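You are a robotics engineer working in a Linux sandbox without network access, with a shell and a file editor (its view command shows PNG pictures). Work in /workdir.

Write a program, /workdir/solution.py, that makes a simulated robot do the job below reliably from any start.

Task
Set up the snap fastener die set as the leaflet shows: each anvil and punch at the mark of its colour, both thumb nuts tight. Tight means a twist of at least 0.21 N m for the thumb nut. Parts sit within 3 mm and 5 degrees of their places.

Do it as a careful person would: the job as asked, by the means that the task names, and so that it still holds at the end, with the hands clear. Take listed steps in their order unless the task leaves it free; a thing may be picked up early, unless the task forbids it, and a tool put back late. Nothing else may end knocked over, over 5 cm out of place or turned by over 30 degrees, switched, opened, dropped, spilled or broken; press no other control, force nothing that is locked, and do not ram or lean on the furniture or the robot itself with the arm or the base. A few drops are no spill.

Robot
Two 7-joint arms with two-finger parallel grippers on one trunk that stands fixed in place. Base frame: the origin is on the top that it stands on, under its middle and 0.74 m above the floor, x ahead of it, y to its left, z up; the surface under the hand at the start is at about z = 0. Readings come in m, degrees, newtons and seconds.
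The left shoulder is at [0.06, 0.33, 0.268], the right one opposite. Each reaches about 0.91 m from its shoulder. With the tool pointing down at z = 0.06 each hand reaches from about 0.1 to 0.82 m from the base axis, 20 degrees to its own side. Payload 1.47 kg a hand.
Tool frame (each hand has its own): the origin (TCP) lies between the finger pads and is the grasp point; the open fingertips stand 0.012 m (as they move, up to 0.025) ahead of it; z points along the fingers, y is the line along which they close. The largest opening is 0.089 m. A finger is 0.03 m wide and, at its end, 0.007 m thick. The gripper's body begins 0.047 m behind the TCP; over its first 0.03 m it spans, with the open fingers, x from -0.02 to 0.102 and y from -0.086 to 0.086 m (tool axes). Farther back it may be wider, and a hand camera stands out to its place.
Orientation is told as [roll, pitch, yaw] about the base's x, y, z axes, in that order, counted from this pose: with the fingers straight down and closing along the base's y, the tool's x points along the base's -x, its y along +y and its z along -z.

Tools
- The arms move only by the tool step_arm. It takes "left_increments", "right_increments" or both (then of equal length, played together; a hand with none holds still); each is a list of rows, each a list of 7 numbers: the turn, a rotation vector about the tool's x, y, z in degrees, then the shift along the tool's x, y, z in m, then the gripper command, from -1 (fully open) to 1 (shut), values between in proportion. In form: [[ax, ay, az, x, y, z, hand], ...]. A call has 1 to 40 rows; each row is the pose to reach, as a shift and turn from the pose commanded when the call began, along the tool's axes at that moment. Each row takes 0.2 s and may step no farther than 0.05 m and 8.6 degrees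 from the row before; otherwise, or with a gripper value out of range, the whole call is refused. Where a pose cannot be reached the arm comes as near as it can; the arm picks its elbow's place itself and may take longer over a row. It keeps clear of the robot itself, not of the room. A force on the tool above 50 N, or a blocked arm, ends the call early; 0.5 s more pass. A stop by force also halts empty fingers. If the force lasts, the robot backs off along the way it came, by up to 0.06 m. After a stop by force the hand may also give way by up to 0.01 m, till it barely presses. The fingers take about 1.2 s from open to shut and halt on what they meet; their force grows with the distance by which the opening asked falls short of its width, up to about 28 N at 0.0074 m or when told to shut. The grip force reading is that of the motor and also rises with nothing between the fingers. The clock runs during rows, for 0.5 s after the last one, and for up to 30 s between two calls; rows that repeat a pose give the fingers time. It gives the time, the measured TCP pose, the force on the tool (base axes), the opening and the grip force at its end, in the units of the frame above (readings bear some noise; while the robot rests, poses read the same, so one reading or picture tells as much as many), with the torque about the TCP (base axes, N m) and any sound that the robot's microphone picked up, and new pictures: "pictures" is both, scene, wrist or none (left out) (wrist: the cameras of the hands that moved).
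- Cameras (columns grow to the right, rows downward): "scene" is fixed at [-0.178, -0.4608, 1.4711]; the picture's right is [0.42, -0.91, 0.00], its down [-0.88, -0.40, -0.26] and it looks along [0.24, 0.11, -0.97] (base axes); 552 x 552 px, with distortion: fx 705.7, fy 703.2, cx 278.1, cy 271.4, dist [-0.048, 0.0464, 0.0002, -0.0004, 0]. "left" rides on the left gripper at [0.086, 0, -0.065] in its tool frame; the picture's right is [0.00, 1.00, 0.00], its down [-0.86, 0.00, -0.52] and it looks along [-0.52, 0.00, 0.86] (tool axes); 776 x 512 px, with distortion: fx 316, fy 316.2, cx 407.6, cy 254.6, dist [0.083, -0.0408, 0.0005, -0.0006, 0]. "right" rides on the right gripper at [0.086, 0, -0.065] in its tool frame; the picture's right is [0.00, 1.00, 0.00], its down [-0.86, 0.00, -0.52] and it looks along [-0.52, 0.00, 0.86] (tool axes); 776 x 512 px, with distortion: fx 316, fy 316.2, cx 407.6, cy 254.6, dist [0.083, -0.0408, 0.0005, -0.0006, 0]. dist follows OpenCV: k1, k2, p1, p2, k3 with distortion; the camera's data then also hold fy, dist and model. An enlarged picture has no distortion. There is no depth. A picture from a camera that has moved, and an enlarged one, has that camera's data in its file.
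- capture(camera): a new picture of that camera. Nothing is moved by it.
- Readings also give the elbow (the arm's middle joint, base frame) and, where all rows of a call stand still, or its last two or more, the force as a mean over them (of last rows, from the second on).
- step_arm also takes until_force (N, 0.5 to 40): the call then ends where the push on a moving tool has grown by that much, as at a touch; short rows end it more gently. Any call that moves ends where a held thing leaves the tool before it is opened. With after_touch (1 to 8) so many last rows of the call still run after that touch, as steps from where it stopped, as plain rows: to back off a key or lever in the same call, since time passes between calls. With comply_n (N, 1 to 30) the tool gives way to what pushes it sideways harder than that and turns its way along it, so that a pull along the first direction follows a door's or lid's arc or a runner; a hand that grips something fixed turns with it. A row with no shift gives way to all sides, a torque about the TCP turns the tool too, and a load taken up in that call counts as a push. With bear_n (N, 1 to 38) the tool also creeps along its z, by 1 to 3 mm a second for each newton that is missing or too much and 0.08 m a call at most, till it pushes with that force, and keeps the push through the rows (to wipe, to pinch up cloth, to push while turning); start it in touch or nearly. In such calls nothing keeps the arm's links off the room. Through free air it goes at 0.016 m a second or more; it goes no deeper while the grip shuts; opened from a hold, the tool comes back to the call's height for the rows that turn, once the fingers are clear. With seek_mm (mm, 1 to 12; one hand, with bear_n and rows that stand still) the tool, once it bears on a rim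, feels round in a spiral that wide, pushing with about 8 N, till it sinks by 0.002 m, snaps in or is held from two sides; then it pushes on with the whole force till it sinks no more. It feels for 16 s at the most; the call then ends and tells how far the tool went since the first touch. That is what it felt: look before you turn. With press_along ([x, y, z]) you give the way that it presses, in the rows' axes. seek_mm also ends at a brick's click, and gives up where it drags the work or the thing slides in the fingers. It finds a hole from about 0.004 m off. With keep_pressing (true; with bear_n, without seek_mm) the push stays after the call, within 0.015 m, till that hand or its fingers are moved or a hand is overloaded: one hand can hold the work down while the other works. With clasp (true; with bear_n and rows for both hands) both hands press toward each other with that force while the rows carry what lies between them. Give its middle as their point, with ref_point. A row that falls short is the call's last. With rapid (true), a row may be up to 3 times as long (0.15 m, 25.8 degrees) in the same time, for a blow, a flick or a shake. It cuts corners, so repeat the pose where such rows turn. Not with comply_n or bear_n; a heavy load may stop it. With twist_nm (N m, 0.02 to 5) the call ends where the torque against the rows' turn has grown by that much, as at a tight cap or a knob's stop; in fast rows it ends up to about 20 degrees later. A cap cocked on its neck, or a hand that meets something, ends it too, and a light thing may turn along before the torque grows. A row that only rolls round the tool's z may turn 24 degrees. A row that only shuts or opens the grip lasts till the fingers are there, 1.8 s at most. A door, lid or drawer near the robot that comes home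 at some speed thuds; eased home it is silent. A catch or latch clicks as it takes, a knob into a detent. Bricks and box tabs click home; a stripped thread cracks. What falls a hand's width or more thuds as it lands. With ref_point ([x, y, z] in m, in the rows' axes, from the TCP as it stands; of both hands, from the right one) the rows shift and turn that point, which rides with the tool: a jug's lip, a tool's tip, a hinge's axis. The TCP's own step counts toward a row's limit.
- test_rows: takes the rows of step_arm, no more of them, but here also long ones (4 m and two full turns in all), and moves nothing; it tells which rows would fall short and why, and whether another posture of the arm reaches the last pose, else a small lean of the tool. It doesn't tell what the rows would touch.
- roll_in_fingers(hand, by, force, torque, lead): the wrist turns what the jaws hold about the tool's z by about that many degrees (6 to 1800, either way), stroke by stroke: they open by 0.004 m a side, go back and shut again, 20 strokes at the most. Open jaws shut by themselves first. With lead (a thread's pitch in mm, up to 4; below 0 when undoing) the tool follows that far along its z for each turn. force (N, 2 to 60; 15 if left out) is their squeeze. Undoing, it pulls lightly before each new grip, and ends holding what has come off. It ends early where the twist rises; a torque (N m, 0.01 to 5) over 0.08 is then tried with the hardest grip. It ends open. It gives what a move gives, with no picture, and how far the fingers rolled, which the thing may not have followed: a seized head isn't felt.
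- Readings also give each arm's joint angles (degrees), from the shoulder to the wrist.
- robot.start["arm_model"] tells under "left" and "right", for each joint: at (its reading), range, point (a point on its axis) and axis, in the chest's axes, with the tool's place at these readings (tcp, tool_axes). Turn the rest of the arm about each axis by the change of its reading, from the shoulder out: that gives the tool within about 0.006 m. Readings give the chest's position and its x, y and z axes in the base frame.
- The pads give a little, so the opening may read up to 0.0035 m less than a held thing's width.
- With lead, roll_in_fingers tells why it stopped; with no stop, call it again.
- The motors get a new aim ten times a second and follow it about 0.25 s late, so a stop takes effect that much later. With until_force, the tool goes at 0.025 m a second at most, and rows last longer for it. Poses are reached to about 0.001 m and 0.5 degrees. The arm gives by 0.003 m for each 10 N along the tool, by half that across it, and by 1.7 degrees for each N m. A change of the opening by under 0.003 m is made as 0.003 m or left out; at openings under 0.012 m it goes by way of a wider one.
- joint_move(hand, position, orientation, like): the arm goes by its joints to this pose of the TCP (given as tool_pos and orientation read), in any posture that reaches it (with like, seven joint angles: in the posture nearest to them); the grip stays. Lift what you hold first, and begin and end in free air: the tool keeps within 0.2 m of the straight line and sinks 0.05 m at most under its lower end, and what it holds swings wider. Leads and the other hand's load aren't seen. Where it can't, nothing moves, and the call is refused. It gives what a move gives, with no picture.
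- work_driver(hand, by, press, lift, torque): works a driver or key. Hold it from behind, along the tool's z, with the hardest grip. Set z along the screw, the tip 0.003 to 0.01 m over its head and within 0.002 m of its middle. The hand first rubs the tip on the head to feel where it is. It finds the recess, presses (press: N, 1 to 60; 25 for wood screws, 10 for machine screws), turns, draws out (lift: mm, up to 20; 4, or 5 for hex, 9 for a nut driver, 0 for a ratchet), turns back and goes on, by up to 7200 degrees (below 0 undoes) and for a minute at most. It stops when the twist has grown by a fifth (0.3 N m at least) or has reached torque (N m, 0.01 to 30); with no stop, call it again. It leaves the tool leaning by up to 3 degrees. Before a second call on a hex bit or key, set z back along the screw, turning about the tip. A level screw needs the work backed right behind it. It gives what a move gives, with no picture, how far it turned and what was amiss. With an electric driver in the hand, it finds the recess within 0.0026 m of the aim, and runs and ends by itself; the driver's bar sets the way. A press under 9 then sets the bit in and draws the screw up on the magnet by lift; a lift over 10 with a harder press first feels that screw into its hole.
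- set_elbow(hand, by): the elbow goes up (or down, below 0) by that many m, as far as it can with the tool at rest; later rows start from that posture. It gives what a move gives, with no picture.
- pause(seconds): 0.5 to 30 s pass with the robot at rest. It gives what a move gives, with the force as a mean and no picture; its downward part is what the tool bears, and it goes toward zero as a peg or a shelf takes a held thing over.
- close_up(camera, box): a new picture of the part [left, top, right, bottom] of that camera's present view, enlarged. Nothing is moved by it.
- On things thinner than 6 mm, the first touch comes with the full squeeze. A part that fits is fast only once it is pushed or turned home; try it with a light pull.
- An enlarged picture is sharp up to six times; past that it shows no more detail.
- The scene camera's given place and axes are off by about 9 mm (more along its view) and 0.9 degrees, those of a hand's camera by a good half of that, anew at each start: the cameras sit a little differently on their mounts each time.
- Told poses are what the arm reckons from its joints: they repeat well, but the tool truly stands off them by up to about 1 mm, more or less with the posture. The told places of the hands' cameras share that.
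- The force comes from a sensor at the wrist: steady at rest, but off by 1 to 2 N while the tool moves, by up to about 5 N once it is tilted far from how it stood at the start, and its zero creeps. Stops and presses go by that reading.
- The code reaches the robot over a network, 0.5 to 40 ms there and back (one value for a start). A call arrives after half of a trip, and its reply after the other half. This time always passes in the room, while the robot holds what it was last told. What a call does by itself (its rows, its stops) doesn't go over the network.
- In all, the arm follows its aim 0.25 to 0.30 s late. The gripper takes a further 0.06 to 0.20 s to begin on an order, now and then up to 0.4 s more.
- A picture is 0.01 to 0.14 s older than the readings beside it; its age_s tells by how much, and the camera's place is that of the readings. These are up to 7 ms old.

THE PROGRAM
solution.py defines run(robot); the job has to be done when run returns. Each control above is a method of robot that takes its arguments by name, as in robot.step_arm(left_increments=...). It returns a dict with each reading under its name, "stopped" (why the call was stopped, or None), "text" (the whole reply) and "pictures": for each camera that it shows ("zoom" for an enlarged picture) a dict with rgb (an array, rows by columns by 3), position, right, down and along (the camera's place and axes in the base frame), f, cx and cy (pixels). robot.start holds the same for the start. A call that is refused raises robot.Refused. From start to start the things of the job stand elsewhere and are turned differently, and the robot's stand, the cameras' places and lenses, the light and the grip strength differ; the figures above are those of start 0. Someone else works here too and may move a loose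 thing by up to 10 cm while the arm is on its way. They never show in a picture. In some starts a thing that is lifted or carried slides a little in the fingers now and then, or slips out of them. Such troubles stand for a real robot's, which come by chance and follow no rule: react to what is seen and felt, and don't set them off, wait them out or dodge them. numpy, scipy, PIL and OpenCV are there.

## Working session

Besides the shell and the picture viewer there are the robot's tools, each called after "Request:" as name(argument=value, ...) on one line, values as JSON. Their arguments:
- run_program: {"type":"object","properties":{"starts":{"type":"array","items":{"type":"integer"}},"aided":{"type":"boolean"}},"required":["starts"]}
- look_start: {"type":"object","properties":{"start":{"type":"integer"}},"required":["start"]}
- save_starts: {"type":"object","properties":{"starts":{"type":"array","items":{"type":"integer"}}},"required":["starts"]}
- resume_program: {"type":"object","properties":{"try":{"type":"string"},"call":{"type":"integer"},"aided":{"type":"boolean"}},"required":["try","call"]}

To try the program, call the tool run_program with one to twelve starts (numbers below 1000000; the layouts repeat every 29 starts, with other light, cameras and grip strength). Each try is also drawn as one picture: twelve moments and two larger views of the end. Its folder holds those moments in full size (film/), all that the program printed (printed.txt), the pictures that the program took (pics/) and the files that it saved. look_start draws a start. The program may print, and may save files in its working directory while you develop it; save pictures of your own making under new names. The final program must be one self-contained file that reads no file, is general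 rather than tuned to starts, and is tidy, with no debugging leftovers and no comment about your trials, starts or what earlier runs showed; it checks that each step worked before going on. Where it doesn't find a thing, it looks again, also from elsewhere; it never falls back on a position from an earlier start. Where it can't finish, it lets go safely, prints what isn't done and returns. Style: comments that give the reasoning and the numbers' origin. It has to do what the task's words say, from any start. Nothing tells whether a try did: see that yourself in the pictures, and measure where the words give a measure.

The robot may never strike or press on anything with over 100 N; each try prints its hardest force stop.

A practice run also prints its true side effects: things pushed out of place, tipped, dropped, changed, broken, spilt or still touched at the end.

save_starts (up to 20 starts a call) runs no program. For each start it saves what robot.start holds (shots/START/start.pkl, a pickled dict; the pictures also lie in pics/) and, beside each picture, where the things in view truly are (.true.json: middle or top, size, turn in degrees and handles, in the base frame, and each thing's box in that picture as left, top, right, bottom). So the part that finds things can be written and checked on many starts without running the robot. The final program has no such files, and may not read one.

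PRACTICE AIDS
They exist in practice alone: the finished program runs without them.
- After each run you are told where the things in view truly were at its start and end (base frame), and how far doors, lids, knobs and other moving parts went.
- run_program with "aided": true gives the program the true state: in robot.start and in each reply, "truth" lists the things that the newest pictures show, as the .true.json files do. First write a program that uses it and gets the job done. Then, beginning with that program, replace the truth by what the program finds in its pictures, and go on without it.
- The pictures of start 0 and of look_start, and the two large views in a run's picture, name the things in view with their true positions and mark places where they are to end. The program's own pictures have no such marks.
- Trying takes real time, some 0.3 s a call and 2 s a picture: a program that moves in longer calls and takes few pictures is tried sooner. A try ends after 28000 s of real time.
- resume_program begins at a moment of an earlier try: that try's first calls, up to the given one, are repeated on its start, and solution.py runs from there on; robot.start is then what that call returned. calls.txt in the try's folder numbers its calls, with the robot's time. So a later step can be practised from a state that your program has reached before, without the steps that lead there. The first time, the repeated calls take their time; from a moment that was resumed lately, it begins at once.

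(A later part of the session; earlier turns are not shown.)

View /workdir/view/v.png

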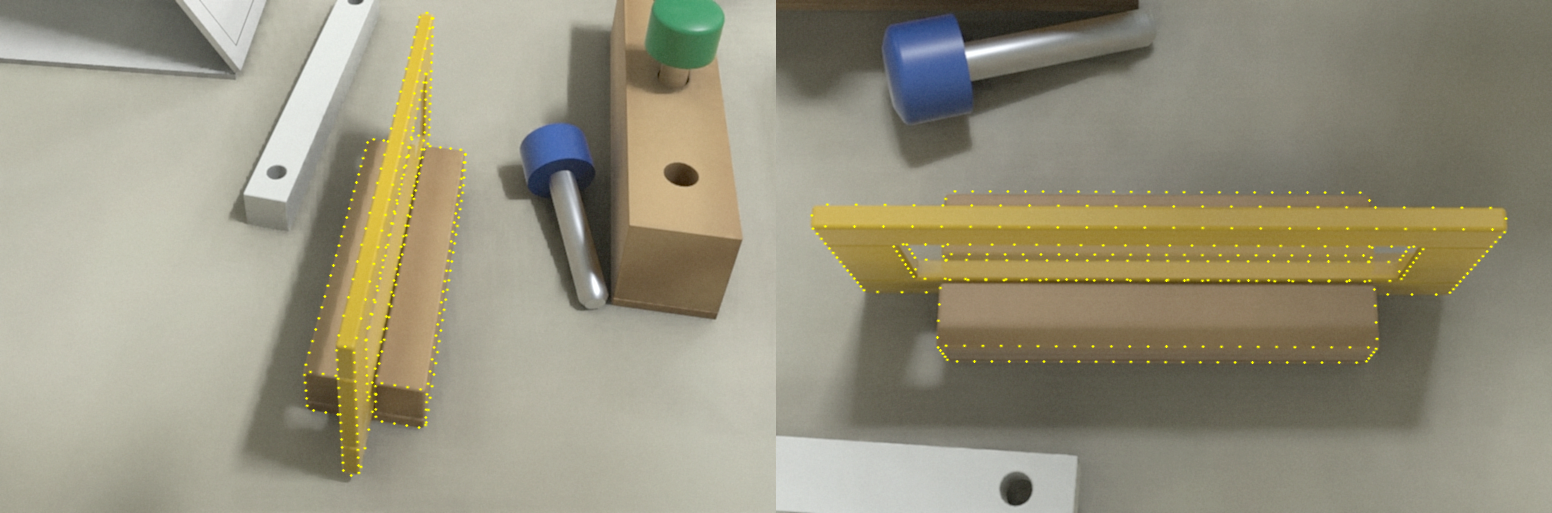

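```bash
cd /workdir && ls && wc -l src/* dev/* && cat dev/mk.sh && cat src/a_geom.py src/b_models.py
```

```text
__pycache__
allt.json
dev
pics
runs
shots
solution.py
src
start0
view
   229 src/a_geom.py
   125 src/b_models.py
   119 src/c_kin.py
   217 src/d_arm.py
   182 src/e_view.py
    42 src/f_shoe.py
   166 src/g_find.py
   198 src/h_bench.py
   173 src/i_grip.py
   310 src/j_work.py
     3 dev/build.sh
    34 dev/cal.pkl
    42 dev/collect.py
    32 dev/collect2.py
    67 dev/dims.py
     6 dev/ed.py
    39 dev/log.py
    31 dev/mini.py
     3 dev/mk.sh
    78 dev/off.py
     6 dev/run_see.py
    14 dev/run_work.py
    27 dev/t1.py
    15 dev/t10.py
    10 dev/t11.py
     7 dev/t12.py
    12 dev/t13.py
    10 dev/t14.py
    12 dev/t15.py
     6 dev/t16.py
    10 dev/t17.py
     2 dev/t18.py
     3 dev/t19.py
     6 dev/t2.py
    13 dev/t20.py
    10 dev/t21.py
    17 dev/t22.py
    33 dev/t3.py
    20 dev/t4.py
    19 dev/t5.py
     3 dev/t6.py
    21 dev/t7.py
    11 dev/t8.py
     7 dev/t9.py
    50 dev/util.py
  2440 total
#!/bin/bash
# usage: mk.sh runner [checkpoint]
cd /workdir; (cat src/*.py dev/log.py; echo "import os"; echo "CK='${2:+/workdir/runs/$2}'"; cat dev/$1.py) > solution.py; python3 -m py_compile solution.py
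import collections
import contextlib
import functools
import itertools

import cv2
import numpy as np
from scipy.optimize import least_squares
from scipy.spatial.transform import Rotation

MM = 0.001


class Trouble(Exception):
    """A step did not work out; the caller looks again and makes another attempt."""


class Stuck(Exception):
    """The job cannot be finished."""


class NoWay(Trouble):
    """No clear way was found, and the arm stands in free air."""


class NoGrip(Trouble):
    """The part cannot be taken, passed on or seated as it lies or as it is held."""


# ---------------------------------------------------------------------------------------------
# Poses are 4 x 4 matrices, in metres.
# ---------------------------------------------------------------------------------------------

def pose(position=(0, 0, 0), axes=np.eye(3)):
    T = np.eye(4)
    T[:3, :3], T[:3, 3] = axes, position
    return T


def shift(x=0.0, y=0.0, z=0.0):
    return pose((x, y, z))


def turn(axes, *degrees):
    """A turn about fixed axes, in the order named."""
    angles = degrees if len(degrees) > 1 else degrees[0]
    return pose(axes=Rotation.from_euler(axes, angles, degrees=True).as_matrix())


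def nudge(v):
    """The pose of six numbers: a rotation vector in radians, then a shift."""
    return pose(v[3:6], cv2.Rodrigues(np.array(v[:3], float))[0])


def difference(A, B):
    """The six numbers that nudge A, along its own axes, to B."""
    D = inv(A) @ B
    return np.r_[Rotation.from_matrix(D[:3, :3]).as_rotvec(), D[:3, 3]]


def carry(T, points):
    """Points moved by a pose, or by a stack of poses."""
    points = np.asarray(points, float)
    place = T[..., :3, 3] if T.ndim == 2 else T[..., None, :3, 3]
    return points @ np.swapaxes(T[..., :3, :3], -1, -2) + place


def unit(v):
    return v / np.maximum(norm(v, axis=-1, keepdims=True), 1e-12)


def angle(a, b):
    return np.degrees(np.arccos(np.clip(np.sum(unit(a) * unit(b), -1), -1, 1)))


def along(axis, position):
    """A pose at this position with its z along this axis and its x level."""
    z = unit(np.asarray(axis, float))
    x = unit(np.cross(UP, z) + (1e-9, 0, 0))
    return pose(position, np.c_[x, np.cross(z, x), z])


def level(position, way):
    """An upright pose at this position with its y toward this way."""
    return shift(*position) @ turn('z', np.degrees(np.arctan2(-way[0], way[1])))


inv, norm = np.linalg.inv, np.linalg.norm
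UP = np.array([0.0, 0.0, 1.0])
DOWN = turn('y', 180)           # the tool with its fingers down and all three angles at zero


# ---------------------------------------------------------------------------------------------
# Shapes: upright boxes and cylinders, used alike for seeing and for keeping clear.
# ---------------------------------------------------------------------------------------------

def box(x, y, z):
    """A box from three ranges in mm; a single number is a width about the middle."""
    spans = np.array([(-s / 2, s / 2) if np.isscalar(s) else sorted(s) for s in (x, y, z)]) * MM
    return False, spans.mean(1), (spans[:, 1] - spans[:, 0]) / 2


def rod(diameter, z, x=0, y=0):
    """A cylinder along z, in mm."""
    return (True,) + box((x - diameter / 2, x + diameter / 2),
                         (y - diameter / 2, y + diameter / 2), z)[1:]


def ring(diameter, z, x=0, y=0):
    """The rim of a bore: a cylinder of no height."""
    return rod(diameter, (z, z), x, y)


def box_distance(offset, half):
    over = np.abs(offset) - half
    return norm(np.maximum(over, 0), axis=-1) + np.minimum(over.max(-1), 0)


class Shape:
    """Solids, lines that only show in a picture (rims of bores, painted marks), and smooth
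    solids that stand for something with no edges."""

    def __init__(self, solids, lines=(), smooth=()):
        self.solids, self.edged = [*solids, *smooth], [*solids, *lines]
        self.round, self.mid, self.half = (np.array(column) for column in zip(*self.solids))
        self.low, self.high = (self.mid - self.half).min(0), (self.mid + self.half).max(0)

    def distance(self, points):
        """Signed distance from the shape; beyond 8 cm that of its bounding box is enough."""
        result = box_distance(points - (self.low + self.high) / 2, (self.high - self.low) / 2)
        near = result < 0.08
        offset = points[near][:, None] - self.mid
        offset[:, self.round, :2] = norm(offset[:, self.round, :2], axis=-1)[..., None] * (1, 0)
        result[near] = box_distance(offset, self.half).min(-1)
        return result

    def hides(self, points, eye):
        """Which points the solids hide from the eye. They shrink by 0.2 mm for it, so that a
        solid does not hide its own outline."""
        half = self.half - 0.2 * MM
        start, way = eye - self.mid, (points - eye)[:, None] + 1e-12
        a, b = (-half - start) / way, (half - start) / way
        enter, leave = np.minimum(a, b).max(-1), np.maximum(a, b).min(-1)
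        flat = np.sum(way[..., :2] ** 2, -1)
        closest = -np.sum(start[:, :2] * way[..., :2], -1) / flat
        spread = closest ** 2 - (np.sum(start[:, :2] ** 2, -1) - half[:, 0] ** 2) / flat
        spread = np.where(self.round, np.sign(spread) * np.sqrt(np.abs(spread)), np.inf)
        enter, leave = np.maximum(enter, closest - spread), np.minimum(leave, closest + spread)
        return np.any((enter < leave) & (enter < 1) & (leave > 0), -1)

    def outline(self, eye, pitch):
        """Points about a pitch apart on all edges that could show from the eye, and the
        edges' directions there."""
        points, ways = [], []

        def line(a, b):
            count = int(min(norm(b - a) / pitch, 24) + 0.5)
            points.append(a + np.outer((np.arange(count) + 0.5) / max(count, 1), b - a))
            ways.append(np.tile(unit(b - a), (count, 1)))

        for is_round, mid, half in self.edged:
            if is_round:
                count = int(np.clip(2 * np.pi * half[0] / pitch, 10, 60))
                phi = np.linspace(0, 2 * np.pi, count, endpoint=False)
                out = np.c_[np.cos(phi), np.sin(phi), 0 * phi]
                for z in {-half[2], half[2]}:
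                    points.append(mid + half[0] * out + z * UP)
                    ways.append(np.cross(UP, out))
                x, y = (eye - mid)[:2]
                for side in (-1, 1):
                    phi = np.arctan2(y, x) + side * np.arccos(min(half[0] / np.hypot(x, y), 1))
                    flank = mid + half[0] * np.array([np.cos(phi), np.sin(phi), 0])
                    line(flank - half[2] * UP, flank + half[2] * UP)
            else:
                corners = set(itertools.product(*[(-h, h) for h in half]))
                for a, b in itertools.combinations(np.array(sorted(corners)), 2):
                    if np.count_nonzero(a - b) == 1:
                        line(mid + a, mid + b)
        return np.vstack(points), np.vstack(ways)

    def skin(self):
        """Points on the surface, for distance checks; closer together on slim solids."""
        points = []
        for is_round, mid, half in self.solids:
            pitch = np.clip(half.min(), 4.5 * MM, 12 * MM)
            ticks = [np.linspace(-1, 1, int(np.ceil(2 * h / pitch)) + 1) for h in half]
            grid = np.stack(np.meshgrid(*ticks), -1).reshape(-1, 3)
            grid = grid[np.abs(grid).max(1) == 1]
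            if is_round:
                grid[:, :2] = unit(grid[:, :2]) * np.abs(grid[:, :2]).max(1, keepdims=True)
            points.append(mid + grid * half)
        return np.vstack(points)


class Body:
    """A shape at a pose."""

    def __init__(self, shape, T):
        self.shape, self.T = shape, T

    def distance(self, points):
        return self.shape.distance(carry(inv(self.T), points))

    def hides(self, points, eye):
        back = inv(self.T)
        return self.shape.hides(carry(back, points), carry(back, eye))


class Balls:
    """An arm's links, as far as they hide things."""

    def __init__(self, middles, radii):
        self.middles, self.radii = middles, radii

    def hides(self, points, eye):
        ways, middles = points - eye, self.middles - eye
        share = np.clip(ways @ middles.T / np.sum(ways ** 2, 1, keepdims=True), 0, 1)
        return np.any(norm(share[..., None] * ways[:, None] - middles, axis=-1) < self.radii, 1)


def cuboid(middle, half):
    """The corners of a box that is square to the base."""
    return middle + np.array(list(itertools.product((-1, 1), repeat=3))) * half


def clearance(bodies, points):
    """Each point's distance from the nearest body or from the table, whose top is z = 0."""
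    return functools.reduce(np.minimum, (body.distance(points) for body in bodies), points[..., 2])


@functools.lru_cache(64)
def hand_shape(opening_mm, camera=True):
    """The gripper in its tool frame, measured in pictures from the other hand."""
    h, tip = opening_mm / 2, fingertip(opening_mm * MM) / MM
    solids = [box(52, 103, (-80, -46)), box(72, 100, (-155, -80)), box((-58, -30), 40, (-118, -78))]
    for s in (-1, 1):
        solids += [box(32, (s * h, s * (h + 6.5)), (tip - 40, tip)),
                   box(17, (s * (h + 6), s * (h + 13)), (tip - 44, tip - 10)),
                   box(28, (s * (h + 1), s * (h + 14)), (tip - 70, tip - 40)),
                   box(14, (s * (h + 13), s * (h + 24)), (tip - 70, tip - 47)),
                   box(14, (s * (h + 24), s * min(h + 51, 86)), (tip - 88, tip - 58))]
    if camera:
        solids += [box((30, 72), 12, (-126, -88)), box((68, 108), 28, (-99, -68))]
    return Shape(solids)


def fingertip(opening):
    """How far the fingertips stand ahead of the TCP. They swing on links of 55 mm, from
    12 mm when open to 25 mm at an opening of 18 mm."""
    return np.sqrt(0.055 ** 2 - (opening / 2 - 0.009) ** 2) - 0.030


# The robot's stand: its foot with the plate on it, and the pole that leans backward from there.
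STAND = Body(Shape([rod(110, (0, 90)), box((-130, 70), 80, (80, 115)),
                    box((-300, 35), (-150, 150), (400, 900)), box((-150, 35), 110, (100, 400))]),
             pose())

# The die set. All sizes were measured by fitting edges to calibrated close-ups. The shoe's frame
# lies in the middle of its top face, with x away from the marks and y along the row of holes.
STATIONS = (-45, 0, 45)         # y of the three holes, marks and bushes
PILLARS = (-100, 100)
DIE_COLOURS = ('red', 'green', 'blue')
SHOE_HEIGHT = 19.5 * MM
SHOE = Shape(
    [box(109.8, 249.7, (-19.8, 0))]
    + [solid for s in (-1, 1) for solid in (
        rod(12, (0, 51.5), 0, s * 100), rod(8, (51.5, 67.4), 0, s * 100),       # pillar and stud
        rod(4.9, (0, 20), 35.5, s * 54.6),                                      # fence pin
        box((-50.9, -47.1), (s * 62.2, s * 71), (0, 35.7)),                     # slotted post
        box((-41, -37.2), (s * 62.2, s * 71), (0, 35.7)),
        box((-50.9, -37.2), (s * 71, s * 76.3), (0, 35.7)),
        box(23.5, (s * 124.85, s * 146.5), (-19.8, -15)))],                     # ear
    [line for y in STATIONS for line in (ring(9.9, 0, 0, y), box((-31, -17), (y - 15, y + 15), 0))])
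MARKS = np.array([(-24, y, 0) for y in STATIONS]) * MM

# What else stands on the table: the wooden racks, and the wooden holder of the guard.
RACKS = [Shape([box(34, 149.5, (0, height))], [ring(bore, height, 0, y) for y in (-50, 0, 50)])
         for height, bore in ((18, 9.6), (40, 11))]
HOLDER = Shape([box((s * 3, s * 18), 99, (0, 20)) for s in (-1, 1)])

# The leaflet leans back by 28 degrees. Its box covers the prop behind it, and in front the 8 mm
# by which a fit may take the printed frame for the sheet's edge. The wall begins behind the prop.
LEAFLET, LEAFLET_LEAN = Shape([box((-8, 60), 440, (0, 305))]), turn('y', 28)
WALL = Shape([box((190, 400), 3000, (0, 1500))])
# Till the table has been surveyed, anything may be as high as a standing punch, and the far
# side of the table as high as the leaflet.
UNSEEN = Body(Shape([box((0, 800), 2000, (0, 85)), box((520, 800), 2000, (0, 280)),
                     box((650, 800), 2000, (0, 900))]), pose())


class Kind:
    """A sort of part. Its frame lies at the end that goes in first, with z up when it is seated.

    zones: where it can be gripped across its x, as (z from, z to, width) in mm; the first of
        them is the coloured body of a round part.
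    seats: the places of its frame on the shoe, in mm.
    entry: how far above its seat it first meets the shoe or a part on it, in mm."""

    def __init__(self, name, colours, shape, zones, seats, entry, is_round=True, two_ends=False):
        self.name, self.colours, self.shape, self.is_round = name, colours, shape, is_round
        self.zones, self.entry = np.array(zones) * MM, entry * MM
        self.seats = [shift(*np.array(seat) * MM) for seat in seats]
        self.middle = self.zones[0, :2].mean() * UP
        self.flip = shift(z=shape.low[2] + shape.high[2]) @ turn('x', 180) if two_ends else None
        # The poses in its own frame in which it is the same thing again.
        self.spins = np.array([turn('z', a) for a in range(0, 360, 15 if is_round else 180)])
        self.twins = np.r_[self.spins, self.flip @ self.spins] if two_ends else self.spins


ANVIL = Kind('anvil', DIE_COLOURS,
             Shape([rod(21.8, (12, 26)), rod(9.6, (1.2, 12))], [ring(7, 0)]),
             [(12, 26, 22), (1, 12, 9.6)], [(0, y, -12) for y in STATIONS], 12)
FENCE = Kind('cloth fence', ('white',),
             Shape([box(16, 136, (0, 15.8))], [ring(7, z, 0, y) for y in (-55, 55) for z in (0, 15.8)]),
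             [(0, 16, 16)], [(35.5, 0, 0)], 20, is_round=False, two_ends=True)
SPACER = Kind('pillar spacer', ('black',),
              Shape([rod(21.8, (0.3, 39.7))], [ring(12.9, 0), ring(12.9, 40)]),
              [(0, 40, 22)], [(0, y, 0) for y in PILLARS], 67.5, two_ends=True)
PLATE = Kind('guide plate', ('white',),
             Shape([box(36, 232, (0, 14))] + [rod(14.7, (14, 19), 0, y) for y in STATIONS],
                   [ring(11.6, 19, 0, y) for y in STATIONS]
                   + [ring(13, z, 0, y) for y in PILLARS for z in (0, 14)]),
             [(0, 14, 36)], [(0, 0, 40)], 27.5, is_round=False)
NUT = Kind('thumb nut', ('yellow',),
           Shape([rod(29.5, (6, 17)), rod(18.5, (0, 6))], [ring(8.6, 0), ring(8.6, 17)]),
           [(6, 17, 29.5), (0, 6, 18.5)], [(0, y, 54) for y in PILLARS], 13.5)
SPRING = Kind('urethane spring', ('orange',),
              Shape([rod(24.9, (0, 20))], [ring(15.9, 0), ring(15.9, 20)]),
              [(0, 20, 25)], [(0, y, 54) for y in STATIONS], 5, two_ends=True)
PUNCH = Kind('punch', DIE_COLOURS,
             Shape([rod(24.8, (50, 65.2)), rod(9.6, (1.2, 50))], [ring(6.6, 0)], [rod(12, (65.2, 67.7))]),
             [(50, 65, 25), (2, 50, 9.6)], [(0, y, 24) for y in STATIONS], 50)
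GUARD = Kind('finger guard', ('yellow',),
             Shape([], [box(5, 140, (0, 60)), box(5, 112, (14, 46))],
                   [box(5, 140, (0, 14)), box(5, 140, (46, 60)), box(5, (56, 70), (0, 60)),
                    box(5, (-70, -56), (0, 60))]),
             [(46, 60, 5)], [(-44, 0, 0)], 36, is_round=False, two_ends=True)
STEPS = (ANVIL, FENCE, SPACER, PLATE, NUT, SPRING, PUNCH, GUARD)        # the leaflet's order


class Part(Body):
    def __init__(self, kind, colour, T):
        super().__init__(kind.shape, T)
        self.kind, self.colour = kind, colour
        self.seat = None                    # the number of its seat, once it sits there
        self.refusals = 0                   # how often handling it has gone wrong

    @property
    def middle(self):
        return carry(self.T, self.kind.middle)

    def __str__(self):
        return f'{self.colour} {self.kind.name}'
```

```bash
cd /workdir && cat src/c_kin.py src/d_arm.py
```

```text
# ---------------------------------------------------------------------------------------------
# The arm's kinematics, from the joint axes that the robot tells.
# ---------------------------------------------------------------------------------------------

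def spin(axis, radians):
    """Rotation matrices about one axis, for an array of angles."""
    K, radians = np.cross(np.eye(3), axis), np.asarray(radians)[..., None, None]
    return np.eye(3) + np.sin(radians) * K + (1 - np.cos(radians)) * (K @ K)


def times(R, v):
    return (R @ v[..., None])[..., 0]


def spin_between(axis, a, b):
    """The angle about the axis that takes a to b."""
    return np.arctan2(np.cross(a, b) @ axis, np.sum(a * b, -1) - (a @ axis) * (b @ axis))


def spin_until(axis, a, b, product, branch):
    """The angle about the axis at which a has this dot product with b; NaN if none has."""
    fixed = (a @ axis) * (b @ axis)
    size = np.hypot(np.cross(a, b) @ axis, np.sum(a * b, -1) - fixed)
    with np.errstate(invalid='ignore', divide='ignore'):
        return spin_between(axis, a, b) + branch * np.arccos((product - fixed) / size)


class Chain:
    """Seven joints; the first three meet in the shoulder, the fifth and sixth in the wrist."""

    def __init__(self, model, chest):
        self.at, self.range = np.array(model['at']), np.array(model['range'])
        self.points = carry(chest, model['point'])
        self.axes = unit(np.array(model['axis']) @ chest[:3, :3].T)
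        self.tool = chest @ pose(model['tcp'], np.transpose(model['tool_axes']))
        shoulder, _, upper, elbow, wrist, _, flange = self.points
        self.shoulder = shoulder
        bend = elbow + self.axes[4] * ((wrist - elbow) @ self.axes[4])
        bend = wrist + elbow - bend
        # Balls along the links, as (link, middle, radius); the radii are read off pictures.
        runs = [(0, shoulder * (1, 1, 0.15), shoulder, 5, 0.052),
                (1, shoulder - 0.04 * self.axes[1], shoulder + 0.04 * self.axes[1], 3, 0.06),
                (3, shoulder, upper, 6, 0.055),
                (3, elbow - 0.04 * self.axes[3], elbow + 0.04 * self.axes[3], 3, 0.055),
                (4, elbow, bend, 2, 0.055), (4, bend, wrist, 7, 0.05),
                (6, wrist - 0.025 * self.axes[5], wrist + 0.025 * self.axes[5], 2, 0.05),
                (6, wrist, flange + 0.097 * unit(flange - self.tool[:3, 3]), 3, 0.048),
                (7, flange, flange + 0.05 * unit(flange - self.tool[:3, 3]), 2, 0.043)]
        balls = [(link, middle, radius) for link, a, b, count, radius in runs
                 for middle in np.linspace(a, b, count)]
        self.link, self.middles, self.radii = (np.array(column) for column in zip(*balls))

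    def forward(self, q):
        """The tool's poses and the middles of the links' balls, for a stack of postures."""
        q = np.radians(np.atleast_2d(q) - self.at)
        frames = [np.tile(np.eye(4), (len(q), 1, 1))]
        for point, axis, radians in zip(self.points, self.axes, q.T):
            step = frames[0].copy()
            step[:, :3, :3] = spin(axis, radians)
            step[:, :3, 3] = point - step[:, :3, :3] @ point
            frames.append(frames[-1] @ step)
        links = np.stack(frames, 1)[:, self.link]
        return frames[7] @ self.tool, times(links[..., :3, :3], self.middles) + links[..., :3, 3]

    def postures(self, T, margin=5):
        """All postures that reach a tool pose, this many degrees inside the joints' ranges.

        The last joint is stepped through its range. That fixes the wrist, whose distance from
        the shoulder gives the elbow; the others follow in closed form, with two branches each
        for the fifth and the second joint."""
        a, (shoulder, elbow, wrist, flange) = self.axes, self.points[[0, 3, 4, 6]]
        last, *branches = np.meshgrid(np.arange(*self.range[6], 3.0), *[(-1, 1)] * 3)
        t7, (b2, b4, b5) = np.radians(last.ravel() - self.at[6]), [b.ravel() for b in branches]
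        moved = T @ inv(self.tool)
        R6 = moved[:3, :3] @ spin(a[6], -t7)
        v = carry(moved, flange + spin(a[6], -t7) @ (wrist - flange)) - shoulder
        fore, upper = wrist - elbow, elbow - shoulder
        t4 = spin_until(a[3], fore, upper, (np.sum(v * v, -1) - fore @ fore - upper @ upper) / 2, b4)
        R4 = spin(a[3], t4)
        u, sixth = upper + R4 @ fore, R6 @ a[5]
        t5 = spin_until(a[4], a[5], times(R4.swapaxes(1, 2), u), np.sum(sixth * v, -1), b5)
        R5 = R4 @ spin(a[4], t5)

        def frame(first, second):
            third = unit(np.cross(first, second))
            return np.stack([unit(first), np.cross(third, unit(first)), third], -1)

        R3 = frame(v, sixth) @ frame(u, R5 @ a[5]).swapaxes(1, 2)
        t6 = spin_between(a[5], a[6], (R3 @ R5).swapaxes(1, 2) @ R6 @ a[6])
        t2 = spin_until(a[1], a[2], a[0], R3 @ a[2] @ a[0], b2)
        t1 = spin_between(a[0], spin(a[1], t2) @ a[2], R3 @ a[2])
        t3 = spin_between(a[2], a[1], (spin(a[0], t1) @ spin(a[1], t2)).swapaxes(1, 2) @ R3 @ a[1])
        q = self.at + np.degrees(np.stack([t1, t2, t3, t4, t5, t6, t7], -1))
        middle = self.range.mean(1)
        q = (q - middle + 180) % 360 - 180 + middle
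        return q[self.slack(q) > margin]

    def slack(self, q):
        """How many degrees the nearest joint limit is away."""
        return np.minimum(q - self.range[:, 0], self.range[:, 1] - q).min(-1)

    def follow(self, q, T):
        """The posture that a straight move from q to T ends in, or None if it leaves a range.
        Like the arm itself, it moves the joints as little as it can."""
        q = np.array(q, float)
        for _ in range(40):
            tools = self.forward(q + np.r_[[np.zeros(7)], 0.05 * np.eye(7)])[0]
            miss = difference(tools[0], T) * (0.3, 0.3, 0.3, 1, 1, 1)
            if norm(miss) < 0.3 * MM:
                return q
            D = inv(tools[0]) @ tools[1:]
            J = np.c_[0.3 * D[:, [2, 0, 1], [1, 2, 0]], D[:, :3, 3]].T / 0.05
            step = J.T @ np.linalg.solve(J @ J.T + 1e-8 * np.eye(6), miss)
            q += step * min(1, 6 / np.abs(step).max())
            if self.slack(q) < 1.5:
                break
        return None


WIDE = 0.0888                   # the largest opening
CAMERA = np.array([0.086, 0, -0.065])


def viewpoint(point, distance, slant, heading):
    """The tool pose from which the camera sees a point, this many degrees off the plumb line,
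    looking toward this heading. The line of sight is 24 degrees off the tool's z, which is near
    the picture's middle and between the open fingers."""
    T = turn('yz', 24 - slant, heading) @ DOWN
    return shift(*(point - carry(T, CAMERA + distance * carry(turn('y', -24), UP)))) @ T


class Arm:
    """One arm: its readings, the pose last commanded, and moves that keep clear of things."""

    def __init__(self, robot, name, obstacles):
        self.robot, self.name, self.obstacles = robot, name, obstacles
        start = robot.start
        chest = pose(start['chest position'], np.transpose(start['chest axes']))
        self.chain = Chain(start['arm_model'][name], chest)
        self.side = np.sign(self.chain.shoulder[1])
        self.other = None
        self.held = self.grasp = None       # the part in the fingers, and its pose in the tool
        self.width = 0.0                    # how wide the part is between the pads
        self.command = -1.0
        self.mount = np.eye(4)              # the camera's true pose in its told one
        self.shoe = None                    # the shoe's pose as this arm reckons it
        self.white = None                   # the table's colour in this camera
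        self.read(start)
        self.aim = self.T

    def read(self, reply):
        def get(key):
            return np.array(reply[f'{self.name}_{key}'])

        self.T = shift(*get('tool_pos')) @ turn('xyz', *get('orientation')) @ DOWN
        self.q, self.opening = get('joint angles'), float(get('opening'))
        self.force, self.torque = get('ft_force'), get('wrist_torque')
        if self.held:
            self.held.T = self.T @ self.grasp

    @contextlib.contextmanager
    def supposed(self, T, q):
        """Plan as if the arm, and the part in it, stood elsewhere."""
        real = self.T, self.q
        self.T, self.q, self.held.T = T, q, T @ self.grasp
        try:
            yield
        finally:
            self.T, self.q = real
            self.held.T = self.T @ self.grasp

    def call(self, control, **arguments):
        try:
            reply = getattr(self.robot, control)(**arguments)
        except self.robot.Refused as refusal:
            log('   refused', control, self.name, refusal, self.q, arguments.get('like') and np.array(arguments['like']), self.T[:3, 3], arguments.get('position'))  # DEV
            raise NoWay(f'{control} was refused: {refusal}') from refusal
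        log_call(self, control, arguments, reply)  # DEV
        if f'{self.name}_tool_pos' in reply:
            self.read(reply)
            self.other.read(reply)
        return reply

    def rows(self, T, step=0.04, rest=0):
        """Rows for a straight move from the commanded pose."""
        move = difference(self.aim, T)
        move[:3] = np.degrees(move[:3])
        count = int(np.clip(np.ceil(max(norm(move[3:]) / step, norm(move[:3]) / 8)), 1, 40 - rest))
        shares = np.r_[np.arange(1, count + 1) / count, np.ones(rest)]
        return {f'{self.name}_increments': [[*(move * s).tolist(), self.command] for s in shares]}

    def slide(self, T, step=0.04, rest=0, **options):
        """A straight move. Returns why it was stopped, if it was."""
        move = difference(self.aim, T)
        stopped = self.call('step_arm', **self.rows(T, step, rest), **options)['stopped']
        if stopped and 'until_force' in options:        # the command stays on the move's line
            T = self.aim @ nudge(move * (difference(self.aim, self.T)[3:] @ move[3:]) / (move[3:] @ move[3:] + 1e-12))
        # The arm sticks within about 0.6 mm of its aim, so the aim is the better guess of what
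        # the next rows count from, unless the move ended somewhere else.
        miss = difference(T, self.T)
        self.aim = T if norm(miss[3:]) < 1.5 * MM and norm(miss[:3]) < np.radians(1) else self.T
        return stopped

    def set_opening(self, opening):
        self.command = float(np.clip(1 - 2 * opening / WIDE, -1, 1))
        self.slide(self.aim, rest=1)

    def hand(self, camera=True):
        return hand_shape(round((self.width if self.held else self.opening) / MM), camera)

    def holds(self):
        """Whether the opening is that of the part; the pads give by up to 3.5 mm."""
        return -4.5 * MM < self.opening - self.width < 2.5 * MM

    def link_room(self, q, other_q=None):
        """For each posture, how far the links stay from things, the other arm and themselves."""
        tools, balls = self.chain.forward(q)
        link, radii = self.chain.link, self.chain.radii
        moving = link > 1
        room = (clearance(self.obstacles(), balls[:, moving]) - radii[moving]).min(1)
        other_tool, other_balls = self.other.chain.forward(self.other.q if other_q is None else other_q)
        gaps = norm(balls[:, :, None] - other_balls[:, None], axis=-1) - radii[:, None] - radii
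        other_hand = Body(self.other.hand(), other_tool[0]).distance(balls) - radii
        own = (norm(balls[:, link > 4, None] - balls[:, None, link < 2], axis=-1)
               - radii[link > 4, None] - radii[link < 2])
        # The hand against both arms' links, in the tool's frame.
        near = np.concatenate([balls[:, link < 5], np.broadcast_to(other_balls, balls.shape)], 1)
        hand = self.hand().distance(carry(inv(tools), near)) - np.r_[radii[link < 5], radii]
        return np.min([room, gaps.min((1, 2)) - 0.02, other_hand.min(1) - 0.01, own.min((1, 2)),
                       hand.min(1)], 0)

    def hand_room(self, tools):
        """For each tool pose, how far the hand and what it holds stay from things."""
        points = self.hand().skin
        if self.held:
            points = np.r_[points, carry(self.grasp, self.held.shape.skin)]
        bodies = self.obstacles() + [Body(self.other.hand(), self.other.T)]
        bodies += [self.other.held] if self.other.held else []
        return clearance(bodies, carry(tools, points)).min(-1)

    def options(self, tools, costs=0, margin=8):
        """The ways to take one of these tool poses, cheapest first, as (cost, tool, posture).
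        The cost is in degrees of joint travel; nearness to a joint limit or to a thing, and a
        low elbow, count as further travel."""
        found = []
        for T, extra in zip(tools, np.broadcast_to(costs, len(tools))):
            q = self.chain.postures(T, margin)
            cost = norm((q - self.q) * (1, 1, 1, 1, 0.7, 0.7, 0.4), axis=1) + extra
            cost += 4 * np.maximum(35 - self.chain.slack(q), 0)
            found += [(cost[i], T, q[i]) for i in np.argsort(cost)[:36:2]]
        found = sorted(found, key=lambda option: option[0])[:150]
        if not found:
            return []
        cost, tools, q = (np.array(column) for column in zip(*found))
        room = self.link_room(q)
        elbow = self.chain.forward(q)[1][:, self.chain.link == 4][:, 0, 2]
        cost += 3000 * np.maximum(0.04 - room, 0) + 600 * np.maximum(0.52 - elbow, 0)
        return [(cost[i], tools[i], q[i]) for i in np.argsort(cost) if room[i] > 0.008]

    def way_is_clear(self, a, b):
        q = np.linspace(a, b, 3 + int(np.abs(b - a).max() / 3))
        # Ask for 2 cm round the hand, but for no more than it has at the nearer end.
        if self.link_room(q[1:-1]).min() < min(0.008, self.link_room(a)[0] - MM):
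            return False
        tools = self.chain.forward(q)[0]
        room = self.hand_room(tools)
        gone = norm(tools[:, :3, 3] - tools[[0, -1], None, :3, 3], axis=-1)
        needed = np.minimum(0.02, (room[[0, -1], None] * 0.7 - MM + 0.2 * gone).min(0))
        return bool(np.all(room >= needed))

    def route(self, goal):
        """Postures that lead to the goal in straight joint moves: direct, or by way of higher
        places, or by way of postures scattered about the middle."""
        def raised(q, by):
            higher = self.chain.follow(q, shift(z=by) @ self.chain.forward(q)[0][0])
            return [] if higher is None else [higher]

        scatter = np.random.default_rng(0).normal(size=(150, 7)) * np.linspace(8, 50, 150)[:, None]
        detours = [[], *([a] for a in (self.q + goal) / 2 + scatter if self.chain.slack(a) > 5)]
        for height, tries in ((0, 1), (0.05, 1), (0.12, 8), (0.2, 8), (0.1, 150), (0, 150)):
            first, last = (raised(q, height) if height else [] for q in (self.q, goal))
            for detour in detours[:tries]:
                stops = [self.q, *first, *detour, *last, goal]
                legs = sorted(zip(stops, stops[1:]), key=lambda leg: -norm(leg[1] - leg[0]))
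                if all(self.way_is_clear(*leg) for leg in legs):
                    return stops
        raise NoWay(f'no clear way for the {self.name} arm')

    def travel(self, T, goal):
        """A move through free air by the joints, in legs short enough to be taken straight."""
        stops = self.route(goal)
        postures = [q for a, b in zip(stops, stops[1:])
                    for q in np.linspace(a, b, 2 + int(np.abs(b - a)[:6].max() / 45))[1:]]
        tools = [*self.chain.forward(postures)[0][:-1], T]
        for q, tool in zip(postures, tools):
            angles = Rotation.from_matrix((tool @ DOWN)[:3, :3]).as_euler('xyz', degrees=True)
            reply = self.call('joint_move', hand=self.name, position=tool[:3, 3].tolist(),
                              orientation=angles.tolist(), like=q.tolist())
            self.aim = self.T if reply['stopped'] else tool
            if self.held and not self.holds():
                raise Trouble(f'the {self.held} has slipped out')
            if reply['stopped']:
                raise Trouble(f'the {self.name} arm was stopped: {reply["stopped"]}')
            log_posture(self, q)  # DEV

    def travel_to_any(self, tools, costs=0):
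        """Go to the cheapest of these tool poses that is clear of things and can be got to."""
        tools = np.array(tools)
        clear = self.hand_room(tools) > 0.015
        failure = Trouble(f'the {self.name} arm cannot reach there')
        for _, T, q in self.options(tools[clear], (costs + np.zeros(len(tools)))[clear])[:60:12]:
            try:
                return self.travel(T, q)
            except Trouble as trouble:
                failure = trouble
        raise failure

    def picture(self, points=None):
        """A picture from this hand's camera: its whole view, or enlarged about some points."""
        if points is None:
            picture = self.call('capture', camera=self.name)['pictures'][self.name]
            if self.white is None:
                self.white = np.median(picture['rgb'].reshape(-1, 3), 0).astype(np.float32)
            self.whole = View(picture, self)
            keep(self.whole, 'whole')  # DEV
            return self.whole
        pixels = self.whole.project(carry(self.whole.tool @ inv(self.T), points))
        size = self.whole.size
        # Enlarging is sharp up to six times.
        span = size * np.clip(np.max((np.ptp(pixels, axis=0) + 20) / size), 1 / 6, 1)
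        corner = np.clip((pixels.max(0) + pixels.min(0) - span) / 2, 0, size - span)
        reply = self.call('close_up', camera=self.name, box=[int(v) for v in (*corner, *corner + span)])
        keep(View(reply['pictures']['zoom'], self), 'zoom')  # DEV
        return View(reply['pictures']['zoom'], self)
```

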